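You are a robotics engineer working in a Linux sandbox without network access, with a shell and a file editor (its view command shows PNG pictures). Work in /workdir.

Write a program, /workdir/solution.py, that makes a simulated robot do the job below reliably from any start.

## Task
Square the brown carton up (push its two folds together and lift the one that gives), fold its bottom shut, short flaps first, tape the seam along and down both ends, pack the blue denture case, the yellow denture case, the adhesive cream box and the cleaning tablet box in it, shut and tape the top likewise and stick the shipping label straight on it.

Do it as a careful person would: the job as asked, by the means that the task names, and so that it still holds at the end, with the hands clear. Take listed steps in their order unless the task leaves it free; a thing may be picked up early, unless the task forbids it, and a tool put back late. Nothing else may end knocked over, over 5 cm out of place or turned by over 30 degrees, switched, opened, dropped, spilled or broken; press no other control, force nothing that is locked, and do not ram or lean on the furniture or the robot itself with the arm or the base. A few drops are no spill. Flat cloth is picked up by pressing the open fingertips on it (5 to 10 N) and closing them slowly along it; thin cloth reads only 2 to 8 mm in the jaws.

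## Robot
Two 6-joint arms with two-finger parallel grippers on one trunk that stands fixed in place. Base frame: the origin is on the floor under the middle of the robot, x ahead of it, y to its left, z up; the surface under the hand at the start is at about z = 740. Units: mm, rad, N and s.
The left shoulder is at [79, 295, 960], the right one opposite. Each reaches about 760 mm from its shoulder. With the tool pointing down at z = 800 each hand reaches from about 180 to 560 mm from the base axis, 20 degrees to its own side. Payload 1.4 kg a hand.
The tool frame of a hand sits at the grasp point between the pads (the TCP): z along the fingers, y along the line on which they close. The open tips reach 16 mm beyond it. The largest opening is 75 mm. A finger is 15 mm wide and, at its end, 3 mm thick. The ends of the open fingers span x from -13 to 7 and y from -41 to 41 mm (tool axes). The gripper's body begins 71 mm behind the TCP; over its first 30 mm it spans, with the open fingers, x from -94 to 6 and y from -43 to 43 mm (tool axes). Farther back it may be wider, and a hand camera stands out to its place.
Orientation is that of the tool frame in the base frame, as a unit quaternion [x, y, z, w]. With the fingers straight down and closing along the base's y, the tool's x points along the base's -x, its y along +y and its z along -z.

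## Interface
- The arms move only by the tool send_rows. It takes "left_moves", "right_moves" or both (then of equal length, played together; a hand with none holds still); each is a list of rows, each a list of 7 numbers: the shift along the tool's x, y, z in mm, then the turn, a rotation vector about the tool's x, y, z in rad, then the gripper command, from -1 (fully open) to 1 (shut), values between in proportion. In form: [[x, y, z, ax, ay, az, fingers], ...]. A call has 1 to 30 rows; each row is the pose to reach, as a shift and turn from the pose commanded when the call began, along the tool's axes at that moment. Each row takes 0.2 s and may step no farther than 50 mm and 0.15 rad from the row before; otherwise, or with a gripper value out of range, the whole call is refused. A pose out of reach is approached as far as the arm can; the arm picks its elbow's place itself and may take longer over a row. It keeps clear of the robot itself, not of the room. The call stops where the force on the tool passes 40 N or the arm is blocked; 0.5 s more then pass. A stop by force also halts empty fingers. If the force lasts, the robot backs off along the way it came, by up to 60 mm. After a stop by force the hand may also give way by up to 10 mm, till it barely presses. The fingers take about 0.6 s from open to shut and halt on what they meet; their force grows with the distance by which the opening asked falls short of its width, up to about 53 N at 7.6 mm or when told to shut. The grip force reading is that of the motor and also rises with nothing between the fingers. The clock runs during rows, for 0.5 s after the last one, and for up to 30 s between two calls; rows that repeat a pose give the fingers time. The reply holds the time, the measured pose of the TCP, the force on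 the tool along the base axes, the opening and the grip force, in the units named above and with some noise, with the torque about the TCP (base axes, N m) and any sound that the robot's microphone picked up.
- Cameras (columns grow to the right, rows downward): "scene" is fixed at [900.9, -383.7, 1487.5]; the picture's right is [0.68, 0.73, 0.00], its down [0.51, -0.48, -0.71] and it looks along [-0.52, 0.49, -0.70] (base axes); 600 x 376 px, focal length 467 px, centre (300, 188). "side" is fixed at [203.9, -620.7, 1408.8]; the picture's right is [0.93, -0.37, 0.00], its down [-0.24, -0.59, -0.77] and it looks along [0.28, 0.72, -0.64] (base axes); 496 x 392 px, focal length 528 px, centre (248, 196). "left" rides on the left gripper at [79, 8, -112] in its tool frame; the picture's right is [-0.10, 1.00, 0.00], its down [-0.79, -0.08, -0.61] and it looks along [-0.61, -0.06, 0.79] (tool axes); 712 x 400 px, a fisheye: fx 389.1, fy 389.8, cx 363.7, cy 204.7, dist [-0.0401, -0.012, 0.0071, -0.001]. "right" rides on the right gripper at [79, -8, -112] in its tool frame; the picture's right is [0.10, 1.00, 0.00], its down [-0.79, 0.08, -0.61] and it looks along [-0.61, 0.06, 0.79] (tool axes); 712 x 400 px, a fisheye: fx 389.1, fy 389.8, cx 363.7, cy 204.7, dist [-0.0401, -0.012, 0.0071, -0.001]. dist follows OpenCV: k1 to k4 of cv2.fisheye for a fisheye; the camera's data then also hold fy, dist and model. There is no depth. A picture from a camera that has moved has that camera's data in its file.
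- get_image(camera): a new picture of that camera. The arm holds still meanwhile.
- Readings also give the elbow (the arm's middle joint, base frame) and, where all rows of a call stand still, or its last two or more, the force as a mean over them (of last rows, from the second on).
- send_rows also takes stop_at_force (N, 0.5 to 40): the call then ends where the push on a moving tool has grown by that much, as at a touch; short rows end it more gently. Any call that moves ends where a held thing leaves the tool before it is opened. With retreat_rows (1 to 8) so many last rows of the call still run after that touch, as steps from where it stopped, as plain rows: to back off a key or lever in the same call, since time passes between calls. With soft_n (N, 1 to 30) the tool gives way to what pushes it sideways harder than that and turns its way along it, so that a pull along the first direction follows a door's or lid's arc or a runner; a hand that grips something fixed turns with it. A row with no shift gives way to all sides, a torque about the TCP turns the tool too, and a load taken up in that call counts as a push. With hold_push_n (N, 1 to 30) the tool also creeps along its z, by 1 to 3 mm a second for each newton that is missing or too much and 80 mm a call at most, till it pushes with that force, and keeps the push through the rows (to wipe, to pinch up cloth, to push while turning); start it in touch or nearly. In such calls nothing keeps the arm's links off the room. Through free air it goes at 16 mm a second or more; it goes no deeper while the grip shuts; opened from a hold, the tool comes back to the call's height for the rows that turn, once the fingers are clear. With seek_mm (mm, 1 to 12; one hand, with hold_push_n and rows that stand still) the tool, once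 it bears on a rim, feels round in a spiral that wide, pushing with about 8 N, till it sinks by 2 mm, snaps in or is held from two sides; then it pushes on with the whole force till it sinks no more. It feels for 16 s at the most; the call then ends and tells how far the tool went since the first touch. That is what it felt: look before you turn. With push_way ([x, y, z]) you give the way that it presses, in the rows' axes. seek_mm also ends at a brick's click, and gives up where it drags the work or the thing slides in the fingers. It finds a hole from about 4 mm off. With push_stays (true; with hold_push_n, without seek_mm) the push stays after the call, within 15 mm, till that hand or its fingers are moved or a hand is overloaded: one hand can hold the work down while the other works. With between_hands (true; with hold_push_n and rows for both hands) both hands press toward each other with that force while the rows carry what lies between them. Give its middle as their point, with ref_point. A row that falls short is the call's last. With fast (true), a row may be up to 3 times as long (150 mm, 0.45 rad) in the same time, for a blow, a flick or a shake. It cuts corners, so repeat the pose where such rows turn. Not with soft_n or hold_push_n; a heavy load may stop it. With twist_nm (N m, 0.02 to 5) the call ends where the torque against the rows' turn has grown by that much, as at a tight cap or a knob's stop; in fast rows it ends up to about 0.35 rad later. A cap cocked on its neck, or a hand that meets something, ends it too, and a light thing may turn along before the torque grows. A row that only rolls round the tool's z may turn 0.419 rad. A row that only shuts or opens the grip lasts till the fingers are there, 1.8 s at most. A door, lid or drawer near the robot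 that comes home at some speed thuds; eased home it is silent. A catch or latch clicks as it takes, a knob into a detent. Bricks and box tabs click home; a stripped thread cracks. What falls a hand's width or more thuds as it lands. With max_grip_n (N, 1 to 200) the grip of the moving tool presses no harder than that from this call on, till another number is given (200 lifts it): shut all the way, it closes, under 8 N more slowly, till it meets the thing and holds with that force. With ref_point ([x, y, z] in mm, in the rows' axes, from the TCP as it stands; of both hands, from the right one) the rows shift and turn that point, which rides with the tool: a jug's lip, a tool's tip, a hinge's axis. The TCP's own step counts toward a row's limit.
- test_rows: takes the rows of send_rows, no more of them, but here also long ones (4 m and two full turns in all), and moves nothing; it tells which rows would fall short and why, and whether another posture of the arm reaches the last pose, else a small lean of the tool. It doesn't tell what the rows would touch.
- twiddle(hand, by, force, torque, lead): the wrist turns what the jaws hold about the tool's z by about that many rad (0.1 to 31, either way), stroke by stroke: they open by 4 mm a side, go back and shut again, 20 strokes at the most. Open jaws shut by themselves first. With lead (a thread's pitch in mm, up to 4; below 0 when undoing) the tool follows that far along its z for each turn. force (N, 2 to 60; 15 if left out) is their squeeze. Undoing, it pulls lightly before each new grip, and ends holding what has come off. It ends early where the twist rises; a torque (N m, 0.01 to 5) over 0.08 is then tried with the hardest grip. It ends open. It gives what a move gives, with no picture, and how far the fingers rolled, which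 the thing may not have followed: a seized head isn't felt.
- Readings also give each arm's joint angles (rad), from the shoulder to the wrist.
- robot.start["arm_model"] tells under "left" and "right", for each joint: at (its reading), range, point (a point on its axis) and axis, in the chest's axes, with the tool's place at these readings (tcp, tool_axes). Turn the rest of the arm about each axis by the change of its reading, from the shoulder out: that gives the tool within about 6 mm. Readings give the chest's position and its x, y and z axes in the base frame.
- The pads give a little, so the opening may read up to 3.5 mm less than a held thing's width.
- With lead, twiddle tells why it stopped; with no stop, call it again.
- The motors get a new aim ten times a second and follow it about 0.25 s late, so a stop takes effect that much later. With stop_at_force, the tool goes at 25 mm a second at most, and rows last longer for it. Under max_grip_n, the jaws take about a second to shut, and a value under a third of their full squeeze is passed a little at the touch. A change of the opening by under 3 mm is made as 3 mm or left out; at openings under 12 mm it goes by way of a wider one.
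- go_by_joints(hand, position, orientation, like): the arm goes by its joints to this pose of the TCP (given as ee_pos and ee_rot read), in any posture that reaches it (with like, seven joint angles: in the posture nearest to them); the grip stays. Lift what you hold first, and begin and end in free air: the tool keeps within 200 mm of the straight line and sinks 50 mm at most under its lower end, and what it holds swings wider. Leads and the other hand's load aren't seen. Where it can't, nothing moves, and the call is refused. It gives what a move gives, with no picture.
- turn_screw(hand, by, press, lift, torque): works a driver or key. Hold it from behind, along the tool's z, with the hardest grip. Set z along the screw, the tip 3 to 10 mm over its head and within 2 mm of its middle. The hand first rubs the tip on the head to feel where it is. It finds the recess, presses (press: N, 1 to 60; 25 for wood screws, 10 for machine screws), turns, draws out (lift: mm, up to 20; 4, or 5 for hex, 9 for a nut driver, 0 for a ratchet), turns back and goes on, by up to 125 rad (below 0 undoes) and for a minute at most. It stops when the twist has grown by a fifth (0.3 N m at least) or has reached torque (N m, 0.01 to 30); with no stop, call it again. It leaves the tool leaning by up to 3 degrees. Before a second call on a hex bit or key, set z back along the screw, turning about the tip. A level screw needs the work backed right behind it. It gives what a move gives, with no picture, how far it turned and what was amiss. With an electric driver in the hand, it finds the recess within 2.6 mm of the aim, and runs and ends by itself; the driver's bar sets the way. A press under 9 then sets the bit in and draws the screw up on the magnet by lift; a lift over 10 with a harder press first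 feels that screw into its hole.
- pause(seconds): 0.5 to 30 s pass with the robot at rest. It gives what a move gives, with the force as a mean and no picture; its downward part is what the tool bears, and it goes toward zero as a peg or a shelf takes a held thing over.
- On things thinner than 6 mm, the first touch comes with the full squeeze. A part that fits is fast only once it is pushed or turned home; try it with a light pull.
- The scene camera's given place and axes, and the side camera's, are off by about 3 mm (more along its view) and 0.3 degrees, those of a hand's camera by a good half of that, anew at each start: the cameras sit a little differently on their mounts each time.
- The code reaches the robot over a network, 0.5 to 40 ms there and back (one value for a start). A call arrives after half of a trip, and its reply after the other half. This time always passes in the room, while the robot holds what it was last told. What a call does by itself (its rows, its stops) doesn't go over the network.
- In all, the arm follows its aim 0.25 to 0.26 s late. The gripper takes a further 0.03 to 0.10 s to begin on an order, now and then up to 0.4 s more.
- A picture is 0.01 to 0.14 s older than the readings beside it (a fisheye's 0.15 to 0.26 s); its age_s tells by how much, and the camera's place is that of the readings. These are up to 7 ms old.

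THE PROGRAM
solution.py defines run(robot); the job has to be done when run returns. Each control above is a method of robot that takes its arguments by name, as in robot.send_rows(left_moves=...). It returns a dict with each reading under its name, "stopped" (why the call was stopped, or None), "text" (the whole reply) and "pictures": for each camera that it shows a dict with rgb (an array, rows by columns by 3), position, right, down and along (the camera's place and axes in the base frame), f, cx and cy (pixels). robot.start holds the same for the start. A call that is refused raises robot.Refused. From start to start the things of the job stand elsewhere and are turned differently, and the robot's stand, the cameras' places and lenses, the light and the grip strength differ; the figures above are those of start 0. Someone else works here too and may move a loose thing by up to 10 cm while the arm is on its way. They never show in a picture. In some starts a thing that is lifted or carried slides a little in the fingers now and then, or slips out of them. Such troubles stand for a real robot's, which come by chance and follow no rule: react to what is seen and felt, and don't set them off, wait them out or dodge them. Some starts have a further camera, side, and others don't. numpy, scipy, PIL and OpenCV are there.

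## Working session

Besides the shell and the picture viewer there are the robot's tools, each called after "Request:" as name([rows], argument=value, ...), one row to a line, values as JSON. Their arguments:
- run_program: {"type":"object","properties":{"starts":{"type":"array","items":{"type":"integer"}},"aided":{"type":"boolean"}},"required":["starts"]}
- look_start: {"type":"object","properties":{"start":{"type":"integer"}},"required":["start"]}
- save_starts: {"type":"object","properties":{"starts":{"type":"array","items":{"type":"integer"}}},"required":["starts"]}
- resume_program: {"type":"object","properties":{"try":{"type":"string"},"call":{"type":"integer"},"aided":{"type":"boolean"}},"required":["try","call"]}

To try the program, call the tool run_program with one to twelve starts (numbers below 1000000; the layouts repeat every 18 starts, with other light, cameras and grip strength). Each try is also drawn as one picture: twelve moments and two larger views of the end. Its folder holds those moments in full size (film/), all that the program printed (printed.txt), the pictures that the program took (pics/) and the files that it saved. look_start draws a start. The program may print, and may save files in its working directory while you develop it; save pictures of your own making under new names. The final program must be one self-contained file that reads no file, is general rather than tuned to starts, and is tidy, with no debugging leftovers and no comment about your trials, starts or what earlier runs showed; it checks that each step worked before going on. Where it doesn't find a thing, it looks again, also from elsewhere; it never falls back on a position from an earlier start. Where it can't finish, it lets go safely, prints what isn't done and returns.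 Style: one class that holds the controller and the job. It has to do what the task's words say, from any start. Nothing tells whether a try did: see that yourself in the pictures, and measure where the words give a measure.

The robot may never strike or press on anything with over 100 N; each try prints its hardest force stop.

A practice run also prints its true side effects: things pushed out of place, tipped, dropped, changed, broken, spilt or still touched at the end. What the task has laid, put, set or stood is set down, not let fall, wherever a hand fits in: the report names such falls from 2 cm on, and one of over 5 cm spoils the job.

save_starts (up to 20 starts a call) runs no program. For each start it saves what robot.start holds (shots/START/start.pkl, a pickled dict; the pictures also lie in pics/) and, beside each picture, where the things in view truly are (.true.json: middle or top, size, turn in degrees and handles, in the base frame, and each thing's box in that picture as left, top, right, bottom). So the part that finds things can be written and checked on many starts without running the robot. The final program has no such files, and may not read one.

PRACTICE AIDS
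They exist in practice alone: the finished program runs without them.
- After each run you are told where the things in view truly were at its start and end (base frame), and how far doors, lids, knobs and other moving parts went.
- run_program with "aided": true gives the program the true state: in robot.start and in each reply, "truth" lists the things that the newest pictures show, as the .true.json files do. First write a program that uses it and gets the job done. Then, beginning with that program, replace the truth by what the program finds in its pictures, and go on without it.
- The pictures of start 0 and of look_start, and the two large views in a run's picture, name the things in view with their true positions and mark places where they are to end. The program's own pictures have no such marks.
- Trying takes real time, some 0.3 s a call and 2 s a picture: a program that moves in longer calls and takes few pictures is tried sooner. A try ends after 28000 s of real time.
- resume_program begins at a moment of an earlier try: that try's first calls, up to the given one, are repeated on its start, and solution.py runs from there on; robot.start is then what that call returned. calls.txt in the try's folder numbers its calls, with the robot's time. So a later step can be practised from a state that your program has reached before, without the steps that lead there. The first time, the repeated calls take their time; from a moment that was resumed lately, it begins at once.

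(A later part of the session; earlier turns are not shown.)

View /workdir/v/a.png

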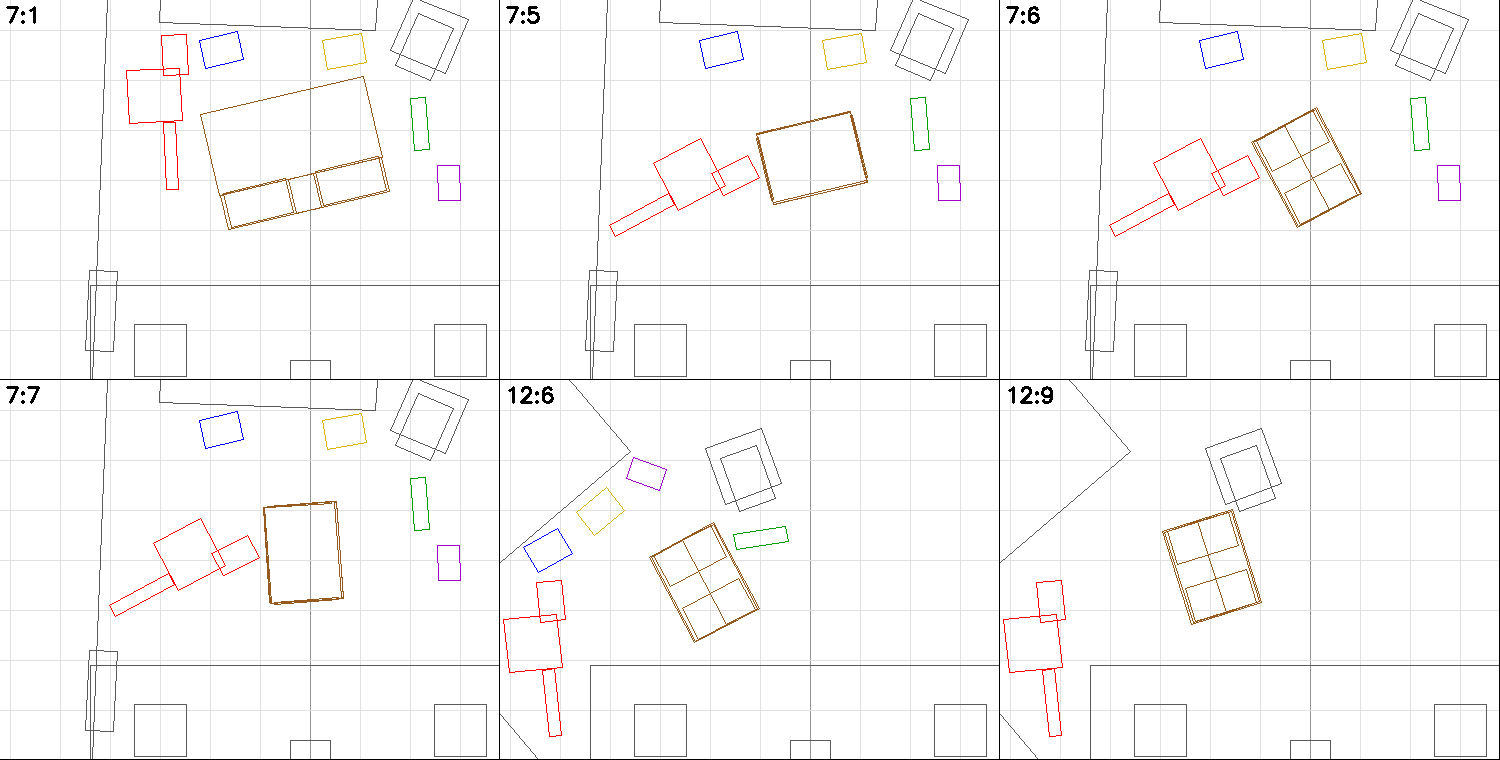

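Request:
run_program(starts=[84,79,89,76,78,80,77,83,86,88], aided=true)

```text
start 84: the program ran to its end; ended at 460 s after 275 calls; force stops 0; side effects: none; picture: runs/089_start84/film.png
truly, at the start (base frame, mm): blue denture case middle [419.0, 524.0, 758.0], turned -60.0 degrees; brown carton inside top [252.0, 359.0, 813.0], turned -59.0 degrees; yellow denture case middle [497.0, 419.0, 758.0], turned -50.0 degrees; adhesive cream box middle [444.0, 98.0, 752.0], turned -81.0 degrees; cleaning tablet box middle [572.0, 327.0, 757.0], turned 71.0 degrees; shipping label middle [563.0, 124.0, 815.0], turned -70.0 degrees; brown carton left wall middle [275.0, 402.0, 748.0], turned to 2.0 degrees (shut 90.0, open 0.0); brown carton left top flap middle [343.0, 444.0, 748.0], turned to 0.0 degrees (shut 90.0, open 0.0); brown carton front top flap middle [359.0, 424.0, 742.0], turned to 0.0 degrees (shut 90.0, open 0.0); brown carton left bottom flap middle [206.0, 361.0, 748.0], turned to 0.0 degrees (shut 90.0, open 0.0); brown carton front bottom flap middle [216.0, 337.0, 742.0], turned to 0.0 degrees (shut 90.0, open 0.0); brown carton back wall middle [360.0, 261.0, 751.0], turned to 178.0 degrees (shut 90.0, open 0.0); brown carton back top flap middle [432.0, 305.0, 751.0], turned to 0.0 degrees (shut 90.0, open 0.0); brown carton right wall middle [374.0, 240.0, 744.0], turned to 2.0 degrees (shut 90.0, open 0.0); brown carton back bottom flap middle [289.0, 218.0, 751.0], turned to 0.0 degrees (shut 90.0, open 0.0); red tape gun middle [197.0, 561.0, 769.0], turned 45.0 degrees
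truly, at the end (base frame, mm): blue denture case middle [419.0, 524.0, 758.0], turned -60.0 degrees; yellow denture case middle [497.0, 419.0, 758.0], turned -50.0 degrees; adhesive cream box middle [444.0, 98.0, 752.0], turned -81.0 degrees; cleaning tablet box middle [572.0, 327.0, 757.0], turned 71.0 degrees; shipping label middle [563.0, 124.0, 815.0], turned -70.0 degrees; brown carton back bottom flap middle [268.0, 224.0, 884.0], turned to 1.0 degrees (shut 90.0, open 0.0); brown carton left bottom flap middle [235.0, 324.0, 813.0], turned to 1.3 degrees (shut 90.0, open 0.0); brown carton back wall middle [346.0, 253.0, 884.0], turned to 97.4 degrees (shut 90.0, open 0.0); red tape gun middle [203.0, 569.0, 769.0], turned 45.0 degrees; brown carton left wall middle [310.0, 352.0, 813.0], turned to 82.6 degrees (shut 90.0, open 0.0); brown carton front bottom flap middle [261.0, 240.0, 742.0], turned to 0.9 degrees (shut 90.0, open 0.0); brown carton back top flap middle [425.0, 282.0, 884.0], turned to 0.1 degrees (shut 90.0, open 0.0); brown carton right bottom flap middle [302.0, 143.0, 813.0], turned to -0.0 degrees (shut 90.0, open 0.0); brown carton left top flap middle [385.0, 379.0, 813.0], turned to -0.0 degrees (shut 90.0, open 0.0); brown carton right wall middle [377.0, 170.0, 813.0], turned to 82.6 degrees (shut 90.0, open 0.0); brown carton right top flap middle [452.0, 198.0, 813.0], turned to -0.0 degrees (shut 90.0, open 0.0)
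truly, parts that move: brown carton left wall turns from 90 (shut) to 0 (open) degrees: 2 at the start, 2 to 135 on the way, 82.6 at the end; brown carton left top flap turns from 90 (shut) to 0 (open) degrees: 0 at the start, 0 to 0 on the way, -0 at the end; brown carton front top flap turns from 90 (shut) to 0 (open) degrees: 0 at the start, 0 to 0.1 on the way, 0.1 at the end; brown carton left bottom flap turns from 90 (shut) to 0 (open) degrees: 0 at the start, 0 to 1.5 on the way, 1.3 at the end; brown carton front bottom flap turns from 90 (shut) to 0 (open) degrees: 0 at the start, 0 to 7.6 on the way, 0.9 at the end; brown carton back wall turns from 90 (shut) to 0 (open) degrees: 178 at the start, 45 to 178 on the way, 97.4 at the end; brown carton back top flap turns from 90 (shut) to 0 (open) degrees: 0 at the start, 0 to 0.1 on the way, 0.1 at the end; brown carton right wall turns from 90 (shut) to 0 (open) degrees: 2 at the start, 2 to 135 on the way, 82.6 at the end
Not done, as a flap isn't in the jaws: standing the carton on end, nothing, shutting and taping its bottom, turning it over, packing it, shutting and taping its top, sticking the label on

start 79: the program ran to its end; ended at 1940 s after 1282 calls; force stops 0; side effects: none; picture: runs/089_start79/film.png
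truly, at the start (base frame, mm): blue denture case middle [660.0, 177.0, 758.0], turned 103.0 degrees; brown carton inside top [397.0, 88.0, 813.0], turned -77.0 degrees; yellow denture case middle [657.0, -69.0, 758.0], turned -80.0 degrees; adhesive cream box middle [512.0, -220.0, 752.0], turned -176.0 degrees; cleaning tablet box middle [394.0, -278.0, 757.0], turned -178.0 degrees; shipping label middle [666.0, -229.0, 815.0], turned -113.0 degrees; brown carton left bottom flap middle [355.0, 103.0, 748.0], turned to 0.0 degrees (shut 90.0, open 0.0); brown carton front bottom flap middle [357.0, 78.0, 742.0], turned to 0.0 degrees (shut 90.0, open 0.0); brown carton left wall middle [432.0, 122.0, 748.0], turned to 2.0 degrees (shut 90.0, open 0.0); brown carton back bottom flap middle [388.0, -58.0, 751.0], turned to 0.0 degrees (shut 90.0, open 0.0); brown carton left top flap middle [510.0, 140.0, 748.0], turned to 0.0 degrees (shut 90.0, open 0.0); brown carton front top flap middle [520.0, 116.0, 742.0], turned to 0.0 degrees (shut 90.0, open 0.0); brown carton back wall middle [470.0, -39.0, 751.0], turned to 178.0 degrees (shut 90.0, open 0.0); brown carton right bottom flap middle [398.0, -82.0, 744.0], turned to -0.0 degrees (shut 90.0, open 0.0); brown carton right wall middle [476.0, -64.0, 744.0], turned to 2.0 degrees (shut 90.0, open 0.0); brown carton back top flap middle [552.0, -20.0, 751.0], turned to 0.0 degrees (shut 90.0, open 0.0)
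truly, at the end (base frame, mm): brown carton middle [416.0, 46.0, 790.0], turned 28.0 degrees; shipping label middle [447.0, -19.0, 840.0], turned -63.0 degrees; brown carton front top flap middle [432.0, 15.0, 838.0], turned to 90.3 degrees (shut 90.0, open 0.0); brown carton right top flap middle [503.0, 12.0, 834.0], turned to 90.0 degrees (shut 90.0, open 0.0); red tape gun middle [522.0, 324.0, 769.0], turned 3.0 degrees; brown carton left top flap middle [395.0, -46.0, 834.0], turned to 90.0 degrees (shut 90.0, open 0.0); brown carton back top flap middle [466.0, -49.0, 838.0], turned to 90.3 degrees (shut 90.0, open 0.0); brown carton left wall middle [364.0, -63.0, 790.0], turned to 90.0 degrees (shut 90.0, open 0.0); brown carton back wall middle [483.0, -81.0, 790.0], turned to 90.0 degrees (shut 90.0, open 0.0); door lever middle [148.0, 471.0, 1021.0], turned to -0.0 degrees (shut 0.0, open 40.0); carton leaflet middle [820.0, 106.0, 873.0], turned -92.0 degrees
truly, parts that move: brown carton left bottom flap turns from 90 (shut) to 0 (open) degrees: 0 at the start, 0 to 130.9 on the way, 89.8 at the end; brown carton front bottom flap turns from 90 (shut) to 0 (open) degrees: 0 at the start, -40.9 to 90.3 on the way, 90.2 at the end; brown carton left wall turns from 90 (shut) to 0 (open) degrees: 2 at the start, 2 to 135 on the way, 90 at the end; brown carton back bottom flap turns from 90 (shut) to 0 (open) degrees: 0 at the start, -40.4 to 90.3 on the way, 90 at the end; brown carton left top flap turns from 90 (shut) to 0 (open) degrees: 0 at the start, 0 to 122.6 on the way, 90 at the end; brown carton front top flap turns from 90 (shut) to 0 (open) degrees: 0 at the start, -39.8 to 90.3 on the way, 90.3 at the end; brown carton back wall turns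 from 90 (shut) to 0 (open) degrees: 178 at the start, 45 to 178 on the way, 90 at the end; brown carton right bottom flap turns from 90 (shut) to 0 (open) degrees: -0 at the start, -0 to 125.8 on the way, 89.7 at the end
Not done, as the left arm finds no way: sticking the label on

start 89: the program ran to its end; ended at 1520 s after 1057 calls; force stops 0; side effects: none; picture: runs/089_start89/film.png
truly, at the start (base frame, mm): blue denture case middle [625.0, 80.0, 758.0], turned -92.0 degrees; brown carton inside top [392.0, 59.0, 813.0], turned -104.0 degrees; yellow denture case middle [598.0, -28.0, 758.0], turned -99.0 degrees; adhesive cream box middle [460.0, -283.0, 752.0], turned 50.0 degrees; cleaning tablet box middle [593.0, -128.0, 757.0], turned -82.0 degrees; shipping label middle [568.0, -305.0, 815.0], turned -94.0 degrees; brown carton left bottom flap middle [362.0, 93.0, 748.0], turned to 0.0 degrees (shut 90.0, open 0.0); brown carton front bottom flap middle [352.0, 69.0, 742.0], turned to 0.0 degrees (shut 90.0, open 0.0); brown carton left wall middle [439.0, 73.0, 748.0], turned to 2.0 degrees (shut 90.0, open 0.0); brown carton back bottom flap middle [318.0, -67.0, 751.0], turned to 0.0 degrees (shut 90.0, open 0.0); brown carton right bottom flap middle [316.0, -92.0, 744.0], turned to -0.0 degrees (shut 90.0, open 0.0); brown carton back wall middle [400.0, -87.0, 751.0], turned to 178.0 degrees (shut 90.0, open 0.0); brown carton left top flap middle [517.0, 54.0, 748.0], turned to 0.0 degrees (shut 90.0, open 0.0); brown carton front top flap middle [515.0, 29.0, 742.0], turned to 0.0 degrees (shut 90.0, open 0.0); brown carton right wall middle [394.0, -111.0, 744.0], turned to 2.0 degrees (shut 90.0, open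 0.0); red tape gun middle [474.0, 262.0, 769.0], turned 0.0 degrees
truly, at the end (base frame, mm): brown carton middle [369.0, 53.0, 790.0], turned 28.0 degrees; shipping label middle [400.0, -9.0, 840.0], turned -62.0 degrees; brown carton front top flap middle [385.0, 21.0, 838.0], turned to 90.2 degrees (shut 90.0, open 0.0); brown carton right top flap middle [456.0, 18.0, 834.0], turned to 89.9 degrees (shut 90.0, open 0.0); brown carton left top flap middle [348.0, -39.0, 834.0], turned to 89.9 degrees (shut 90.0, open 0.0); brown carton back top flap middle [419.0, -43.0, 838.0], turned to 90.1 degrees (shut 90.0, open 0.0); red tape gun middle [480.0, 264.0, 769.0], turned -2.0 degrees; brown carton right wall middle [488.0, 34.0, 790.0], turned to 89.9 degrees (shut 90.0, open 0.0); brown carton left wall middle [317.0, -56.0, 790.0], turned to 89.9 degrees (shut 90.0, open 0.0); brown carton back wall middle [436.0, -74.0, 790.0], turned to 90.1 degrees (shut 90.0, open 0.0); door lever middle [127.0, 467.0, 1021.0], turned to -0.0 degrees (shut 0.0, open 40.0); carton leaflet middle [770.0, 32.0, 873.0], turned -95.0 degrees
truly, parts that move: brown carton left bottom flap turns from 90 (shut) to 0 (open) degrees: 0 at the start, 0 to 126.6 on the way, 89.7 at the end; brown carton front bottom flap turns from 90 (shut) to 0 (open) degrees: 0 at the start, -41.1 to 90.3 on the way, 90 at the end; brown carton left wall turns from 90 (shut) to 0 (open) degrees: 2 at the start, 2 to 135 on the way, 89.9 at the end; brown carton back bottom flap turns from 90 (shut) to 0 (open) degrees: 0 at the start, -40.4 to 89.7 on the way, 89.7 at the end; brown carton right bottom flap turns from 90 (shut) to 0 (open) degrees: -0 at the start, -0 to 127.3 on the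 way, 89.7 at the end; brown carton back wall turns from 90 (shut) to 0 (open) degrees: 178 at the start, 45 to 178 on the way, 90.1 at the end; brown carton left top flap turns from 90 (shut) to 0 (open) degrees: 0 at the start, 0 to 125.7 on the way, 89.9 at the end; brown carton front top flap turns from 90 (shut) to 0 (open) degrees: 0 at the start, -40.1 to 90.4 on the way, 90.2 at the end

start 76: the program ran to its end; ended at 1659 s after 1107 calls; force stops 0; side effects: none; picture: runs/089_start76/film.png
truly, at the start (base frame, mm): blue denture case middle [664.0, 164.0, 758.0], turned -92.0 degrees; brown carton inside top [444.0, 134.0, 813.0], turned -96.0 degrees; yellow denture case middle [639.0, -38.0, 758.0], turned 8.0 degrees; adhesive cream box middle [388.0, -142.0, 752.0], turned 152.0 degrees; cleaning tablet box middle [672.0, -154.0, 757.0], turned 167.0 degrees; shipping label middle [536.0, -253.0, 815.0], turned -99.0 degrees; brown carton left bottom flap middle [409.0, 163.0, 748.0], turned to 0.0 degrees (shut 90.0, open 0.0); brown carton front bottom flap middle [403.0, 138.0, 742.0], turned to 0.0 degrees (shut 90.0, open 0.0); brown carton left wall middle [488.0, 155.0, 748.0], turned to 2.0 degrees (shut 90.0, open 0.0); brown carton back bottom flap middle [389.0, -1.0, 751.0], turned to 0.0 degrees (shut 90.0, open 0.0); brown carton right bottom flap middle [391.0, -26.0, 744.0], turned to -0.0 degrees (shut 90.0, open 0.0); brown carton left top flap middle [568.0, 147.0, 748.0], turned to 0.0 degrees (shut 90.0, open 0.0); brown carton back wall middle [473.0, -9.0, 751.0], turned to 178.0 degrees (shut 90.0, open 0.0); brown carton front top flap middle [570.0, 122.0, 742.0], turned to 0.0 degrees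 (shut 90.0, open 0.0); red tape gun middle [564.0, 312.0, 769.0], turned -3.0 degrees; brown carton right wall middle [470.0, -34.0, 744.0], turned to 2.0 degrees (shut 90.0, open 0.0)
truly, at the end (base frame, mm): brown carton middle [410.0, 88.0, 790.0], turned 27.0 degrees; shipping label middle [439.0, 22.0, 840.0], turned -63.0 degrees; brown carton front top flap middle [426.0, 56.0, 838.0], turned to 90.2 degrees (shut 90.0, open 0.0); brown carton right top flap middle [497.0, 52.0, 834.0], turned to 89.9 degrees (shut 90.0, open 0.0); brown carton back top flap middle [459.0, -8.0, 838.0], turned to 90.2 degrees (shut 90.0, open 0.0); brown carton left top flap middle [388.0, -4.0, 834.0], turned to 89.9 degrees (shut 90.0, open 0.0); brown carton right wall middle [529.0, 68.0, 790.0], turned to 89.9 degrees (shut 90.0, open 0.0); red tape gun middle [566.0, 314.0, 769.0], turned -3.0 degrees; brown carton back wall middle [476.0, -40.0, 790.0], turned to 90.1 degrees (shut 90.0, open 0.0); brown carton left wall middle [357.0, -20.0, 790.0], turned to 89.9 degrees (shut 90.0, open 0.0); door lever middle [161.0, 495.0, 1021.0], turned to -0.0 degrees (shut 0.0, open 40.0); carton leaflet middle [833.0, 108.0, 873.0], turned -91.0 degrees; label feeder middle [562.0, -257.0, 777.0], turned -99.0 degrees
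truly, parts that move: brown carton left bottom flap turns from 90 (shut) to 0 (open) degrees: 0 at the start, 0 to 125.3 on the way, 89.7 at the end; brown carton front bottom flap turns from 90 (shut) to 0 (open) degrees: 0 at the start, -41.3 to 90.4 on the way, 90 at the end; brown carton left wall turns from 90 (shut) to 0 (open) degrees: 2 at the start, 2 to 135 on the way, 89.9 at the end; brown carton back bottom flap turns from 90 (shut) to 0 (open) degrees: 0 at the start, -40.5 to 90.1 on the way, 90 at the end; brown carton right bottom flap turns from 90 (shut) to 0 (open) degrees: -0 at the start, -0 to 128.1 on the way, 89.7 at the end; brown carton left top flap turns from 90 (shut) to 0 (open) degrees: 0 at the start, 0 to 126.6 on the way, 89.9 at the end; brown carton back wall turns from 90 (shut) to 0 (open) degrees: 178 at the start, 45 to 178 on the way, 90.1 at the end; brown carton front top flap turns from 90 (shut) to 0 (open) degrees: 0 at the start, -39.7 to 90.3 on the way, 90.2 at the end

start 78: the program ran to its end; ended at 1437 s after 1014 calls; force stops 0; side effects: none; picture: runs/089_start78/film.png
truly, at the start (base frame, mm): blue denture case middle [552.0, 335.0, 758.0], turned -96.0 degrees; brown carton inside top [327.0, 265.0, 813.0], turned -93.0 degrees; yellow denture case middle [540.0, 86.0, 758.0], turned -99.0 degrees; adhesive cream box middle [329.0, -118.0, 752.0], turned 128.0 degrees; cleaning tablet box middle [440.0, -116.0, 757.0], turned -7.0 degrees; shipping label middle [540.0, -62.0, 815.0], turned -80.0 degrees; brown carton left bottom flap middle [290.0, 293.0, 748.0], turned to 0.0 degrees (shut 90.0, open 0.0); brown carton front bottom flap middle [285.0, 268.0, 742.0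], turned to 0.0 degrees (shut 90.0, open 0.0); brown carton left wall middle [370.0, 288.0, 748.0], turned to 2.0 degrees (shut 90.0, open 0.0); brown carton back bottom flap middle [277.0, 128.0, 751.0], turned to 0.0 degrees (shut 90.0, open 0.0); brown carton left top flap middle [450.0, 283.0, 748.0], turned to 0.0 degrees (shut 90.0, open 0.0); brown carton back wall middle [360.0, 123.0, 751.0], turned to 178.0 degrees (shut 90.0, open 0.0); brown carton right bottom flap middle [279.0, 103.0, 744.0], turned to -0.0 degrees (shut 90.0, open 0.0); brown carton front top flap middle [452.0, 258.0, 742.0], turned to 0.0 degrees (shut 90.0, open 0.0); brown carton right wall middle [359.0, 98.0, 744.0], turned to 2.0 degrees (shut 90.0, open 0.0); brown carton back top flap middle [444.0, 118.0, 751.0], turned to 0.0 degrees (shut 90.0, open 0.0)
truly, at the end (base frame, mm): brown carton middle [349.0, 113.0, 790.0], turned 37.0 degrees; shipping label middle [390.0, 56.0, 840.0], turned -53.0 degrees; red tape gun middle [385.0, 509.0, 769.0], turned 8.0 degrees; brown carton front top flap middle [370.0, 85.0, 838.0], turned to 90.3 degrees (shut 90.0, open 0.0); brown carton right top flap middle [441.0, 93.0, 834.0], turned to 90.0 degrees (shut 90.0, open 0.0); brown carton right wall middle [470.0, 114.0, 790.0], turned to 89.8 degrees (shut 90.0, open 0.0); brown carton left top flap middle [343.0, 19.0, 834.0], turned to 90.0 degrees (shut 90.0, open 0.0); door lever middle [9.0, 619.0, 1021.0], turned to -0.0 degrees (shut 0.0, open 40.0); brown carton back top flap middle [414.0, 27.0, 838.0], turned to 90.3 degrees (shut 90.0, open 0.0); brown carton left wall middle [315.0, -2.0, 790.0], turned to 89.8 degrees (shut 90.0, open 0.0); brown carton back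 wall middle [435.0, -1.0, 790.0], turned to 90.2 degrees (shut 90.0, open 0.0); carton leaflet middle [712.0, 315.0, 873.0], turned -87.0 degrees
truly, parts that move: brown carton left bottom flap turns from 90 (shut) to 0 (open) degrees: 0 at the start, 0 to 123.2 on the way, 89.7 at the end; brown carton front bottom flap turns from 90 (shut) to 0 (open) degrees: 0 at the start, -41.2 to 90.4 on the way, 90.1 at the end; brown carton left wall turns from 90 (shut) to 0 (open) degrees: 2 at the start, 2 to 135 on the way, 89.8 at the end; brown carton back bottom flap turns from 90 (shut) to 0 (open) degrees: 0 at the start, -42.8 to 90 on the way, 90 at the end; brown carton left top flap turns from 90 (shut) to 0 (open) degrees: 0 at the start, 0 to 124.1 on the way, 90 at the end; brown carton back wall turns from 90 (shut) to 0 (open) degrees: 178 at the start, 45 to 178 on the way, 90.2 at the end; brown carton right bottom flap turns from 90 (shut) to 0 (open) degrees: -0 at the start, -0 to 126.2 on the way, 89.7 at the end; brown carton front top flap turns from 90 (shut) to 0 (open) degrees: 0 at the start, -41.1 to 90.4 on the way, 90.3 at the end

start 80: the program ran to its end; ended at 1644 s after 1159 calls; force stops 0; side effects: none; picture: runs/089_start80/film.png
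truly, at the start (base frame, mm): blue denture case middle [607.0, 265.0, 758.0], turned -104.0 degrees; brown carton inside top [358.0, 228.0, 813.0], turned -87.0 degrees; yellow denture case middle [599.0, 162.0, 758.0], turned -87.0 degrees; adhesive cream box middle [420.0, -134.0, 752.0], turned -11.0 degrees; cleaning tablet box middle [599.0, 31.0, 757.0], turned -82.0 degrees; shipping label middle [543.0, -112.0, 815.0], turned -110.0 degrees; brown carton left bottom flap middle [319.0, 252.0, 748.0], turned to 0.0 degrees (shut 90.0, open 0.0); brown carton front bottom flap middle [316.0, 226.0, 742.0], turned to 0.0 degrees (shut 90.0, open 0.0); brown carton left wall middle [399.0, 255.0, 748.0], turned to 2.0 degrees (shut 90.0, open 0.0); brown carton back bottom flap middle [323.0, 87.0, 751.0], turned to 0.0 degrees (shut 90.0, open 0.0); brown carton left top flap middle [479.0, 259.0, 748.0], turned to 0.0 degrees (shut 90.0, open 0.0); brown carton back wall middle [407.0, 90.0, 751.0], turned to 178.0 degrees (shut 90.0, open 0.0); brown carton front top flap middle [484.0, 234.0, 742.0], turned to 0.0 degrees (shut 90.0, open 0.0); brown carton right bottom flap middle [328.0, 62.0, 744.0], turned to -0.0 degrees (shut 90.0, open 0.0); brown carton right wall middle [408.0, 65.0, 744.0], turned to 2.0 degrees (shut 90.0, open 0.0); brown carton back top flap middle [490.0, 94.0, 751.0], turned to 0.0 degrees (shut 90.0, open 0.0)
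truly, at the end (base frame, mm): brown carton middle [371.0, 86.0, 790.0], turned 25.0 degrees; brown carton inside top [401.0, 21.0, 748.0], turned 25.0 degrees; shipping label middle [402.0, 18.0, 840.0], turned -65.0 degrees; red tape gun middle [471.0, 460.0, 769.0], turned -5.0 degrees; brown carton front top flap middle [386.0, 54.0, 838.0], turned to 90.3 degrees (shut 90.0, open 0.0); brown carton right top flap middle [456.0, 47.0, 834.0], turned to 89.9 degrees (shut 90.0, open 0.0); brown carton right wall middle [489.0, 61.0, 790.0], turned to 90.0 degrees (shut 90.0, open 0.0); brown carton front bottom flap middle [386.0, 54.0, 742.0], turned to 90.0 degrees (shut 90.0, open 0.0); brown carton left top flap middle [345.0, -5.0, 834.0], turned to 89.9 degrees (shut 90.0, open 0.0); brown carton back top flap middle [416.0, -12.0, 838.0], turned to 90.3 degrees (shut 90.0, open 0.0); brown carton left wall middle [313.0, -20.0, 790.0], turned to 90.0 degrees (shut 90.0, open 0.0); door lever middle [81.0, 620.0, 1021.0], turned to -0.0 degrees (shut 0.0, open 40.0); brown carton back wall middle [431.0, -44.0, 790.0], turned to 90.0 degrees (shut 90.0, open 0.0); carton leaflet middle [767.0, 278.0, 873.0], turned -93.0 degrees
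truly, parts that move: brown carton left bottom flap turns from 90 (shut) to 0 (open) degrees: 0 at the start, 0 to 122.1 on the way, 89.7 at the end; brown carton front bottom flap turns from 90 (shut) to 0 (open) degrees: 0 at the start, -41.3 to 90.3 on the way, 90 at the end; brown carton left wall turns from 90 (shut) to 0 (open) degrees: 2 at the start, 2 to 135 on the way, 90 at the end; brown carton back bottom flap turns from 90 (shut) to 0 (open) degrees: 0 at the start, -40 to 90 on the way, 90 at the end; brown carton left top flap turns from 90 (shut) to 0 (open) degrees: 0 at the start, 0 to 122.9 on the way, 89.9 at the end; brown carton back wall turns from 90 (shut) to 0 (open) degrees: 178 at the start, 45 to 178 on the way, 90 at the end; brown carton front top flap turns from 90 (shut) to 0 (open) degrees: 0 at the start, -40.6 to 90.3 on the way, 90.3 at the end; brown carton right bottom flap turns from 90 (shut) to 0 (open) degrees: -0 at the start, -0 to 122.5 on the way, 89.7 at the end

start 77: the program ran to its end; ended at 1458 s after 1022 calls; force stops 0; side effects: none; picture: runs/089_start77/film.png
truly, at the start (base frame, mm): blue denture case middle [568.0, 219.0, 758.0], turned -82.0 degrees; brown carton inside top [348.0, 178.0, 813.0], turned -86.0 degrees; yellow denture case middle [569.0, 84.0, 758.0], turned 11.0 degrees; adhesive cream box middle [366.0, -171.0, 752.0], turned 144.0 degrees; cleaning tablet box middle [573.0, -31.0, 757.0], turned -102.0 degrees; shipping label middle [530.0, -160.0, 815.0], turned -86.0 degrees; brown carton left bottom flap middle [308.0, 200.0, 748.0], turned to 0.0 degrees (shut 90.0, open 0.0); brown carton left wall middle [388.0, 206.0, 748.0], turned to 2.0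 degrees (shut 90.0, open 0.0); brown carton front bottom flap middle [306.0, 175.0, 742.0], turned to 0.0 degrees (shut 90.0, open 0.0); brown carton left top flap middle [468.0, 211.0, 748.0], turned to 0.0 degrees (shut 90.0, open 0.0); brown carton front top flap middle [474.0, 187.0, 742.0], turned to 0.0 degrees (shut 90.0, open 0.0); red tape gun middle [418.0, 395.0, 769.0], turned 9.0 degrees; brown carton back bottom flap middle [316.0, 35.0, 751.0], turned to 0.0 degrees (shut 90.0, open 0.0); brown carton back wall middle [400.0, 41.0, 751.0], turned to 178.0 degrees (shut 90.0, open 0.0); brown carton right bottom flap middle [322.0, 10.0, 744.0], turned to -0.0 degrees (shut 90.0, open 0.0); brown carton right wall middle [402.0, 16.0, 744.0], turned to 2.0 degrees (shut 90.0, open 0.0)
truly, at the end (base frame, mm): brown carton middle [372.0, 103.0, 790.0], turned 25.0 degrees; shipping label middle [403.0, 41.0, 840.0], turned -65.0 degrees; brown carton front top flap middle [387.0, 71.0, 838.0], turned to 90.3 degrees (shut 90.0, open 0.0); red tape gun middle [420.0, 398.0, 769.0], turned 9.0 degrees; brown carton right top flap middle [458.0, 64.0, 834.0], turned to 89.9 degrees (shut 90.0, open 0.0); brown carton left top flap middle [347.0, 13.0, 834.0], turned to 89.9 degrees (shut 90.0, open 0.0); brown carton back top flap middle [418.0, 6.0, 838.0], turned to 90.2 degrees (shut 90.0, open 0.0); brown carton right wall middle [490.0, 79.0, 790.0], turned to 89.8 degrees (shut 90.0, open 0.0); brown carton left wall middle [315.0, -3.0, 790.0], turned to 89.8 degrees (shut 90.0, open 0.0); brown carton back wall middle [433.0, -27.0, 790.0], turned to 90.2 degrees (shut 90.0, open 0.0); door lever middle [9.0, 511.0, 1021.0], turned to -0.0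 degrees (shut 0.0, open 40.0); carton leaflet middle [718.0, 204.0, 873.0], turned -86.0 degrees
truly, parts that move: brown carton left bottom flap turns from 90 (shut) to 0 (open) degrees: 0 at the start, 0 to 126.3 on the way, 89.7 at the end; brown carton left wall turns from 90 (shut) to 0 (open) degrees: 2 at the start, 2 to 135 on the way, 89.8 at the end; brown carton front bottom flap turns from 90 (shut) to 0 (open) degrees: 0 at the start, -40.8 to 90.3 on the way, 90 at the end; brown carton left top flap turns from 90 (shut) to 0 (open) degrees: 0 at the start, 0 to 123.9 on the way, 89.9 at the end; brown carton front top flap turns from 90 (shut) to 0 (open) degrees: 0 at the start, -40.6 to 90.3 on the way, 90.3 at the end; brown carton back bottom flap turns from 90 (shut) to 0 (open) degrees: 0 at the start, -40.1 to 90.2 on the way, 90 at the end; brown carton back wall turns from 90 (shut) to 0 (open) degrees: 178 at the start, 45 to 178 on the way, 90.2 at the end; brown carton right bottom flap turns from 90 (shut) to 0 (open) degrees: -0 at the start, -0 to 123.6 on the way, 89.7 at the end

start 83: the program ran to its end; ended at 1710 s after 1135 calls; force stops 0; side effects: none; picture: runs/089_start83/film.png
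truly, at the start (base frame, mm): blue denture case middle [625.0, 256.0, 758.0], turned -80.0 degrees; brown carton inside top [406.0, 208.0, 813.0], turned -84.0 degrees; yellow denture case middle [636.0, 142.0, 758.0], turned -87.0 degrees; adhesive cream box middle [417.0, -96.0, 752.0], turned 42.0 degrees; cleaning tablet box middle [620.0, 37.0, 757.0], turned -95.0 degrees; shipping label middle [598.0, -124.0, 815.0], turned -84.0 degrees; brown carton left bottom flap middle [366.0, 230.0, 748.0], turned to 0.0 degrees (shut 90.0, open 0.0); brown carton front bottom flap middle [365.0, 204.0, 742.0], turned to 0.0 degrees (shut 90.0, open 0.0); brown carton left wall middle [446.0, 238.0, 748.0], turned to 2.0 degrees (shut 90.0, open 0.0); red tape gun middle [470.0, 428.0, 769.0], turned 11.0 degrees; brown carton left top flap middle [525.0, 246.0, 748.0], turned to 0.0 degrees (shut 90.0, open 0.0); brown carton front top flap middle [532.0, 221.0, 742.0], turned to 0.0 degrees (shut 90.0, open 0.0); brown carton back bottom flap middle [379.0, 65.0, 751.0], turned to 0.0 degrees (shut 90.0, open 0.0); brown carton back wall middle [463.0, 74.0, 751.0], turned to 178.0 degrees (shut 90.0, open 0.0); door lever middle [57.0, 531.0, 1021.0], turned to -0.0 degrees (shut 0.0, open 40.0); brown carton right bottom flap middle [386.0, 40.0, 744.0], turned to -0.0 degrees (shut 90.0, open 0.0)
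truly, at the end (base frame, mm): brown carton middle [382.0, 106.0, 790.0], turned 29.0 degrees; shipping label middle [417.0, 47.0, 840.0], turned -62.0 degrees; red tape gun middle [472.0, 431.0, 769.0], turned 11.0 degrees; brown carton front top flap middle [399.0, 75.0, 838.0], turned to 90.2 degrees (shut 90.0, open 0.0); brown carton right top flap middle [470.0, 72.0, 834.0], turned to 89.9 degrees (shut 90.0, open 0.0); brown carton right wall middle [502.0, 89.0, 790.0], turned to 89.9 degrees (shut 90.0, open 0.0); brown carton left top flap middle [363.0, 14.0, 834.0], turned to 89.9 degrees (shut 90.0, open 0.0); brown carton back top flap middle [434.0, 11.0, 838.0], turned to 90.2 degrees (shut 90.0, open 0.0); brown carton left wall middle [331.0, -3.0, 790.0], turned to 89.9 degrees (shut 90.0, open 0.0); brown carton back wall middle [451.0, -20.0, 790.0], turned to 90.1 degrees (shut 90.0, open 0.0); door lever middle [57.0, 531.0, 1021.0], turned to -0.0 degrees (shut 0.0, open 40.0); carton leaflet middle [775.0, 246.0, 873.0], turned -84.0 degrees
truly, parts that move: brown carton left bottom flap turns from 90 (shut) to 0 (open) degrees: 0 at the start, 0 to 127.1 on the way, 89.7 at the end; brown carton front bottom flap turns from 90 (shut) to 0 (open) degrees: 0 at the start, -40.9 to 90.3 on the way, 89.9 at the end; brown carton left wall turns from 90 (shut) to 0 (open) degrees: 2 at the start, 2 to 135 on the way, 89.9 at the end; brown carton left top flap turns from 90 (shut) to 0 (open) degrees: 0 at the start, 0 to 121.7 on the way, 89.9 at the end; brown carton front top flap turns from 90 (shut) to 0 (open) degrees: 0 at the start, -41 to 90.3 on the way, 90.2 at the end; brown carton back bottom flap turns from 90 (shut) to 0 (open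) degrees: 0 at the start, -40.1 to 90 on the way, 90 at the end; brown carton back wall turns from 90 (shut) to 0 (open) degrees: 178 at the start, 45 to 178 on the way, 90.1 at the end; door lever turns from 0 (shut) to 40 (open) degrees: -0 at the start, -0 to -0 on the way, -0 at the end

start 86: the program ran to its end; ended at 1513 s after 1040 calls; force stops 0; side effects: none; picture: runs/089_start86/film.png
truly, at the start (base frame, mm): blue denture case middle [584.0, 205.0, 758.0], turned -77.0 degrees; brown carton inside top [361.0, 161.0, 813.0], turned -85.0 degrees; yellow denture case middle [605.0, 84.0, 758.0], turned -87.0 degrees; adhesive cream box middle [483.0, -221.0, 752.0], turned -49.0 degrees; cleaning tablet box middle [604.0, -17.0, 757.0], turned 80.0 degrees; shipping label middle [601.0, -204.0, 815.0], turned -84.0 degrees; brown carton left bottom flap middle [322.0, 183.0, 748.0], turned to 0.0 degrees (shut 90.0, open 0.0); brown carton left wall middle [401.0, 190.0, 748.0], turned to 2.0 degrees (shut 90.0, open 0.0); brown carton front bottom flap middle [320.0, 158.0, 742.0], turned to 0.0 degrees (shut 90.0, open 0.0); brown carton left top flap middle [481.0, 196.0, 748.0], turned to 0.0 degrees (shut 90.0, open 0.0); brown carton front top flap middle [487.0, 171.0, 742.0], turned to 0.0 degrees (shut 90.0, open 0.0); brown carton back bottom flap middle [331.0, 18.0, 751.0], turned to 0.0 degrees (shut 90.0, open 0.0); brown carton back wall middle [415.0, 25.0, 751.0], turned to 178.0 degrees (shut 90.0, open 0.0); red tape gun middle [464.0, 373.0, 769.0], turned 8.0 degrees; brown carton right bottom flap middle [337.0, -6.0, 744.0], turned to -0.0 degrees (shut 90.0, open 0.0); brown carton right wall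 middle [417.0, 0.0, 744.0], turned to 2.0 degrees (shut 90.0, open 0.0)
truly, at the end (base frame, mm): brown carton middle [366.0, 114.0, 790.0], turned 27.0 degrees; shipping label middle [399.0, 52.0, 840.0], turned -63.0 degrees; brown carton front top flap middle [382.0, 82.0, 838.0], turned to 90.2 degrees (shut 90.0, open 0.0); brown carton right top flap middle [454.0, 78.0, 834.0], turned to 89.9 degrees (shut 90.0, open 0.0); red tape gun middle [465.0, 375.0, 769.0], turned 7.0 degrees; brown carton right wall middle [486.0, 94.0, 790.0], turned to 89.1 degrees (shut 90.0, open 0.0); brown carton back top flap middle [417.0, 19.0, 838.0], turned to 90.2 degrees (shut 90.0, open 0.0); brown carton left top flap middle [345.0, 23.0, 834.0], turned to 89.9 degrees (shut 90.0, open 0.0); brown carton left wall middle [313.0, 6.0, 790.0], turned to 89.1 degrees (shut 90.0, open 0.0); brown carton back wall middle [433.0, -13.0, 790.0], turned to 90.9 degrees (shut 90.0, open 0.0); door lever middle [45.0, 483.0, 1021.0], turned to -0.0 degrees (shut 0.0, open 40.0); carton leaflet middle [766.0, 204.0, 873.0], turned -83.0 degrees
truly, parts that move: brown carton left bottom flap turns from 90 (shut) to 0 (open) degrees: 0 at the start, 0 to 120.3 on the way, 89.7 at the end; brown carton left wall turns from 90 (shut) to 0 (open) degrees: 2 at the start, 2 to 135 on the way, 89.1 at the end; brown carton front bottom flap turns from 90 (shut) to 0 (open) degrees: 0 at the start, -41.1 to 90.3 on the way, 89.9 at the end; brown carton left top flap turns from 90 (shut) to 0 (open) degrees: 0 at the start, 0 to 113 on the way, 89.9 at the end; brown carton front top flap turns from 90 (shut) to 0 (open) degrees: 0 at the start, -40.3 to 90.3 on the way, 90.2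 at the end; brown carton back bottom flap turns from 90 (shut) to 0 (open) degrees: 0 at the start, -40.5 to 89.6 on the way, 89.6 at the end; brown carton back wall turns from 90 (shut) to 0 (open) degrees: 178 at the start, 45 to 178 on the way, 90.9 at the end; brown carton right bottom flap turns from 90 (shut) to 0 (open) degrees: -0 at the start, -0 to 125.8 on the way, 89.6 at the end

start 88: the program ran to its end; ended at 1393 s after 974 calls; force stops 0; side effects: none; picture: runs/089_start88/film.png
truly, at the start (base frame, mm): blue denture case middle [597.0, 158.0, 758.0], turned 160.0 degrees; brown carton inside top [383.0, 145.0, 813.0], turned -97.0 degrees; yellow denture case middle [586.0, 47.0, 758.0], turned -73.0 degrees; adhesive cream box middle [305.0, -203.0, 752.0], turned -29.0 degrees; cleaning tablet box middle [580.0, -84.0, 757.0], turned -94.0 degrees; shipping label middle [499.0, -221.0, 815.0], turned -97.0 degrees; brown carton left bottom flap middle [349.0, 174.0, 748.0], turned to 0.0 degrees (shut 90.0, open 0.0); brown carton front bottom flap middle [342.0, 150.0, 742.0], turned to 0.0 degrees (shut 90.0, open 0.0); brown carton back bottom flap middle [326.0, 11.0, 751.0], turned to 0.0 degrees (shut 90.0, open 0.0); brown carton left wall middle [428.0, 165.0, 748.0], turned to 2.0 degrees (shut 90.0, open 0.0); brown carton back wall middle [409.0, 1.0, 751.0], turned to 178.0 degrees (shut 90.0, open 0.0); brown carton left top flap middle [507.0, 156.0, 748.0], turned to 0.0 degrees (shut 90.0, open 0.0); brown carton back top flap middle [492.0, -8.0, 751.0], turned to 0.0 degrees (shut 90.0, open 0.0); label feeder middle [525.0, -224.0, 777.0], turned -97.0 degrees; brown carton front top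 flap middle [508.0, 131.0, 742.0], turned to 0.0 degrees (shut 90.0, open 0.0); red tape gun middle [493.0, 346.0, 769.0], turned -2.0 degrees
truly, at the end (base frame, mm): brown carton middle [365.0, 99.0, 790.0], turned 28.0 degrees; shipping label middle [398.0, 35.0, 840.0], turned -64.0 degrees; brown carton front top flap middle [381.0, 67.0, 838.0], turned to 90.3 degrees (shut 90.0, open 0.0); brown carton right top flap middle [453.0, 64.0, 834.0], turned to 89.9 degrees (shut 90.0, open 0.0); brown carton right wall middle [484.0, 81.0, 790.0], turned to 89.6 degrees (shut 90.0, open 0.0); brown carton back top flap middle [416.0, 4.0, 838.0], turned to 89.6 degrees (shut 90.0, open 0.0); brown carton left top flap middle [345.0, 7.0, 834.0], turned to 89.9 degrees (shut 90.0, open 0.0); red tape gun middle [497.0, 345.0, 769.0], turned -2.0 degrees; brown carton back wall middle [433.0, -28.0, 790.0], turned to 90.4 degrees (shut 90.0, open 0.0); brown carton left wall middle [314.0, -10.0, 790.0], turned to 89.6 degrees (shut 90.0, open 0.0); door lever middle [112.0, 536.0, 1021.0], turned to -0.0 degrees (shut 0.0, open 40.0); carton leaflet middle [752.0, 102.0, 873.0], turned -97.0 degrees
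truly, parts that move: brown carton left bottom flap turns from 90 (shut) to 0 (open) degrees: 0 at the start, 0 to 127.6 on the way, 89.7 at the end; brown carton front bottom flap turns from 90 (shut) to 0 (open) degrees: 0 at the start, -41.3 to 90.3 on the way, 89.9 at the end; brown carton back bottom flap turns from 90 (shut) to 0 (open) degrees: 0 at the start, -40 to 89.7 on the way, 89.7 at the end; brown carton left wall turns from 90 (shut) to 0 (open) degrees: 2 at the start, 2 to 135 on the way, 89.6 at the end; brown carton back wall turns from 90 (shut) to 0 (open) degrees: 178 at the start, 45 to 178 on the way, 90.4 at the end; brown carton left top flap turns from 90 (shut) to 0 (open) degrees: 0 at the start, 0 to 129.7 on the way, 89.9 at the end; brown carton back top flap turns from 90 (shut) to 0 (open) degrees: 0 at the start, -39.5 to 89.8 on the way, 89.6 at the end; brown carton front top flap turns from 90 (shut) to 0 (open) degrees: 0 at the start, -41.5 to 90.3 on the way, 90.3 at the end
```

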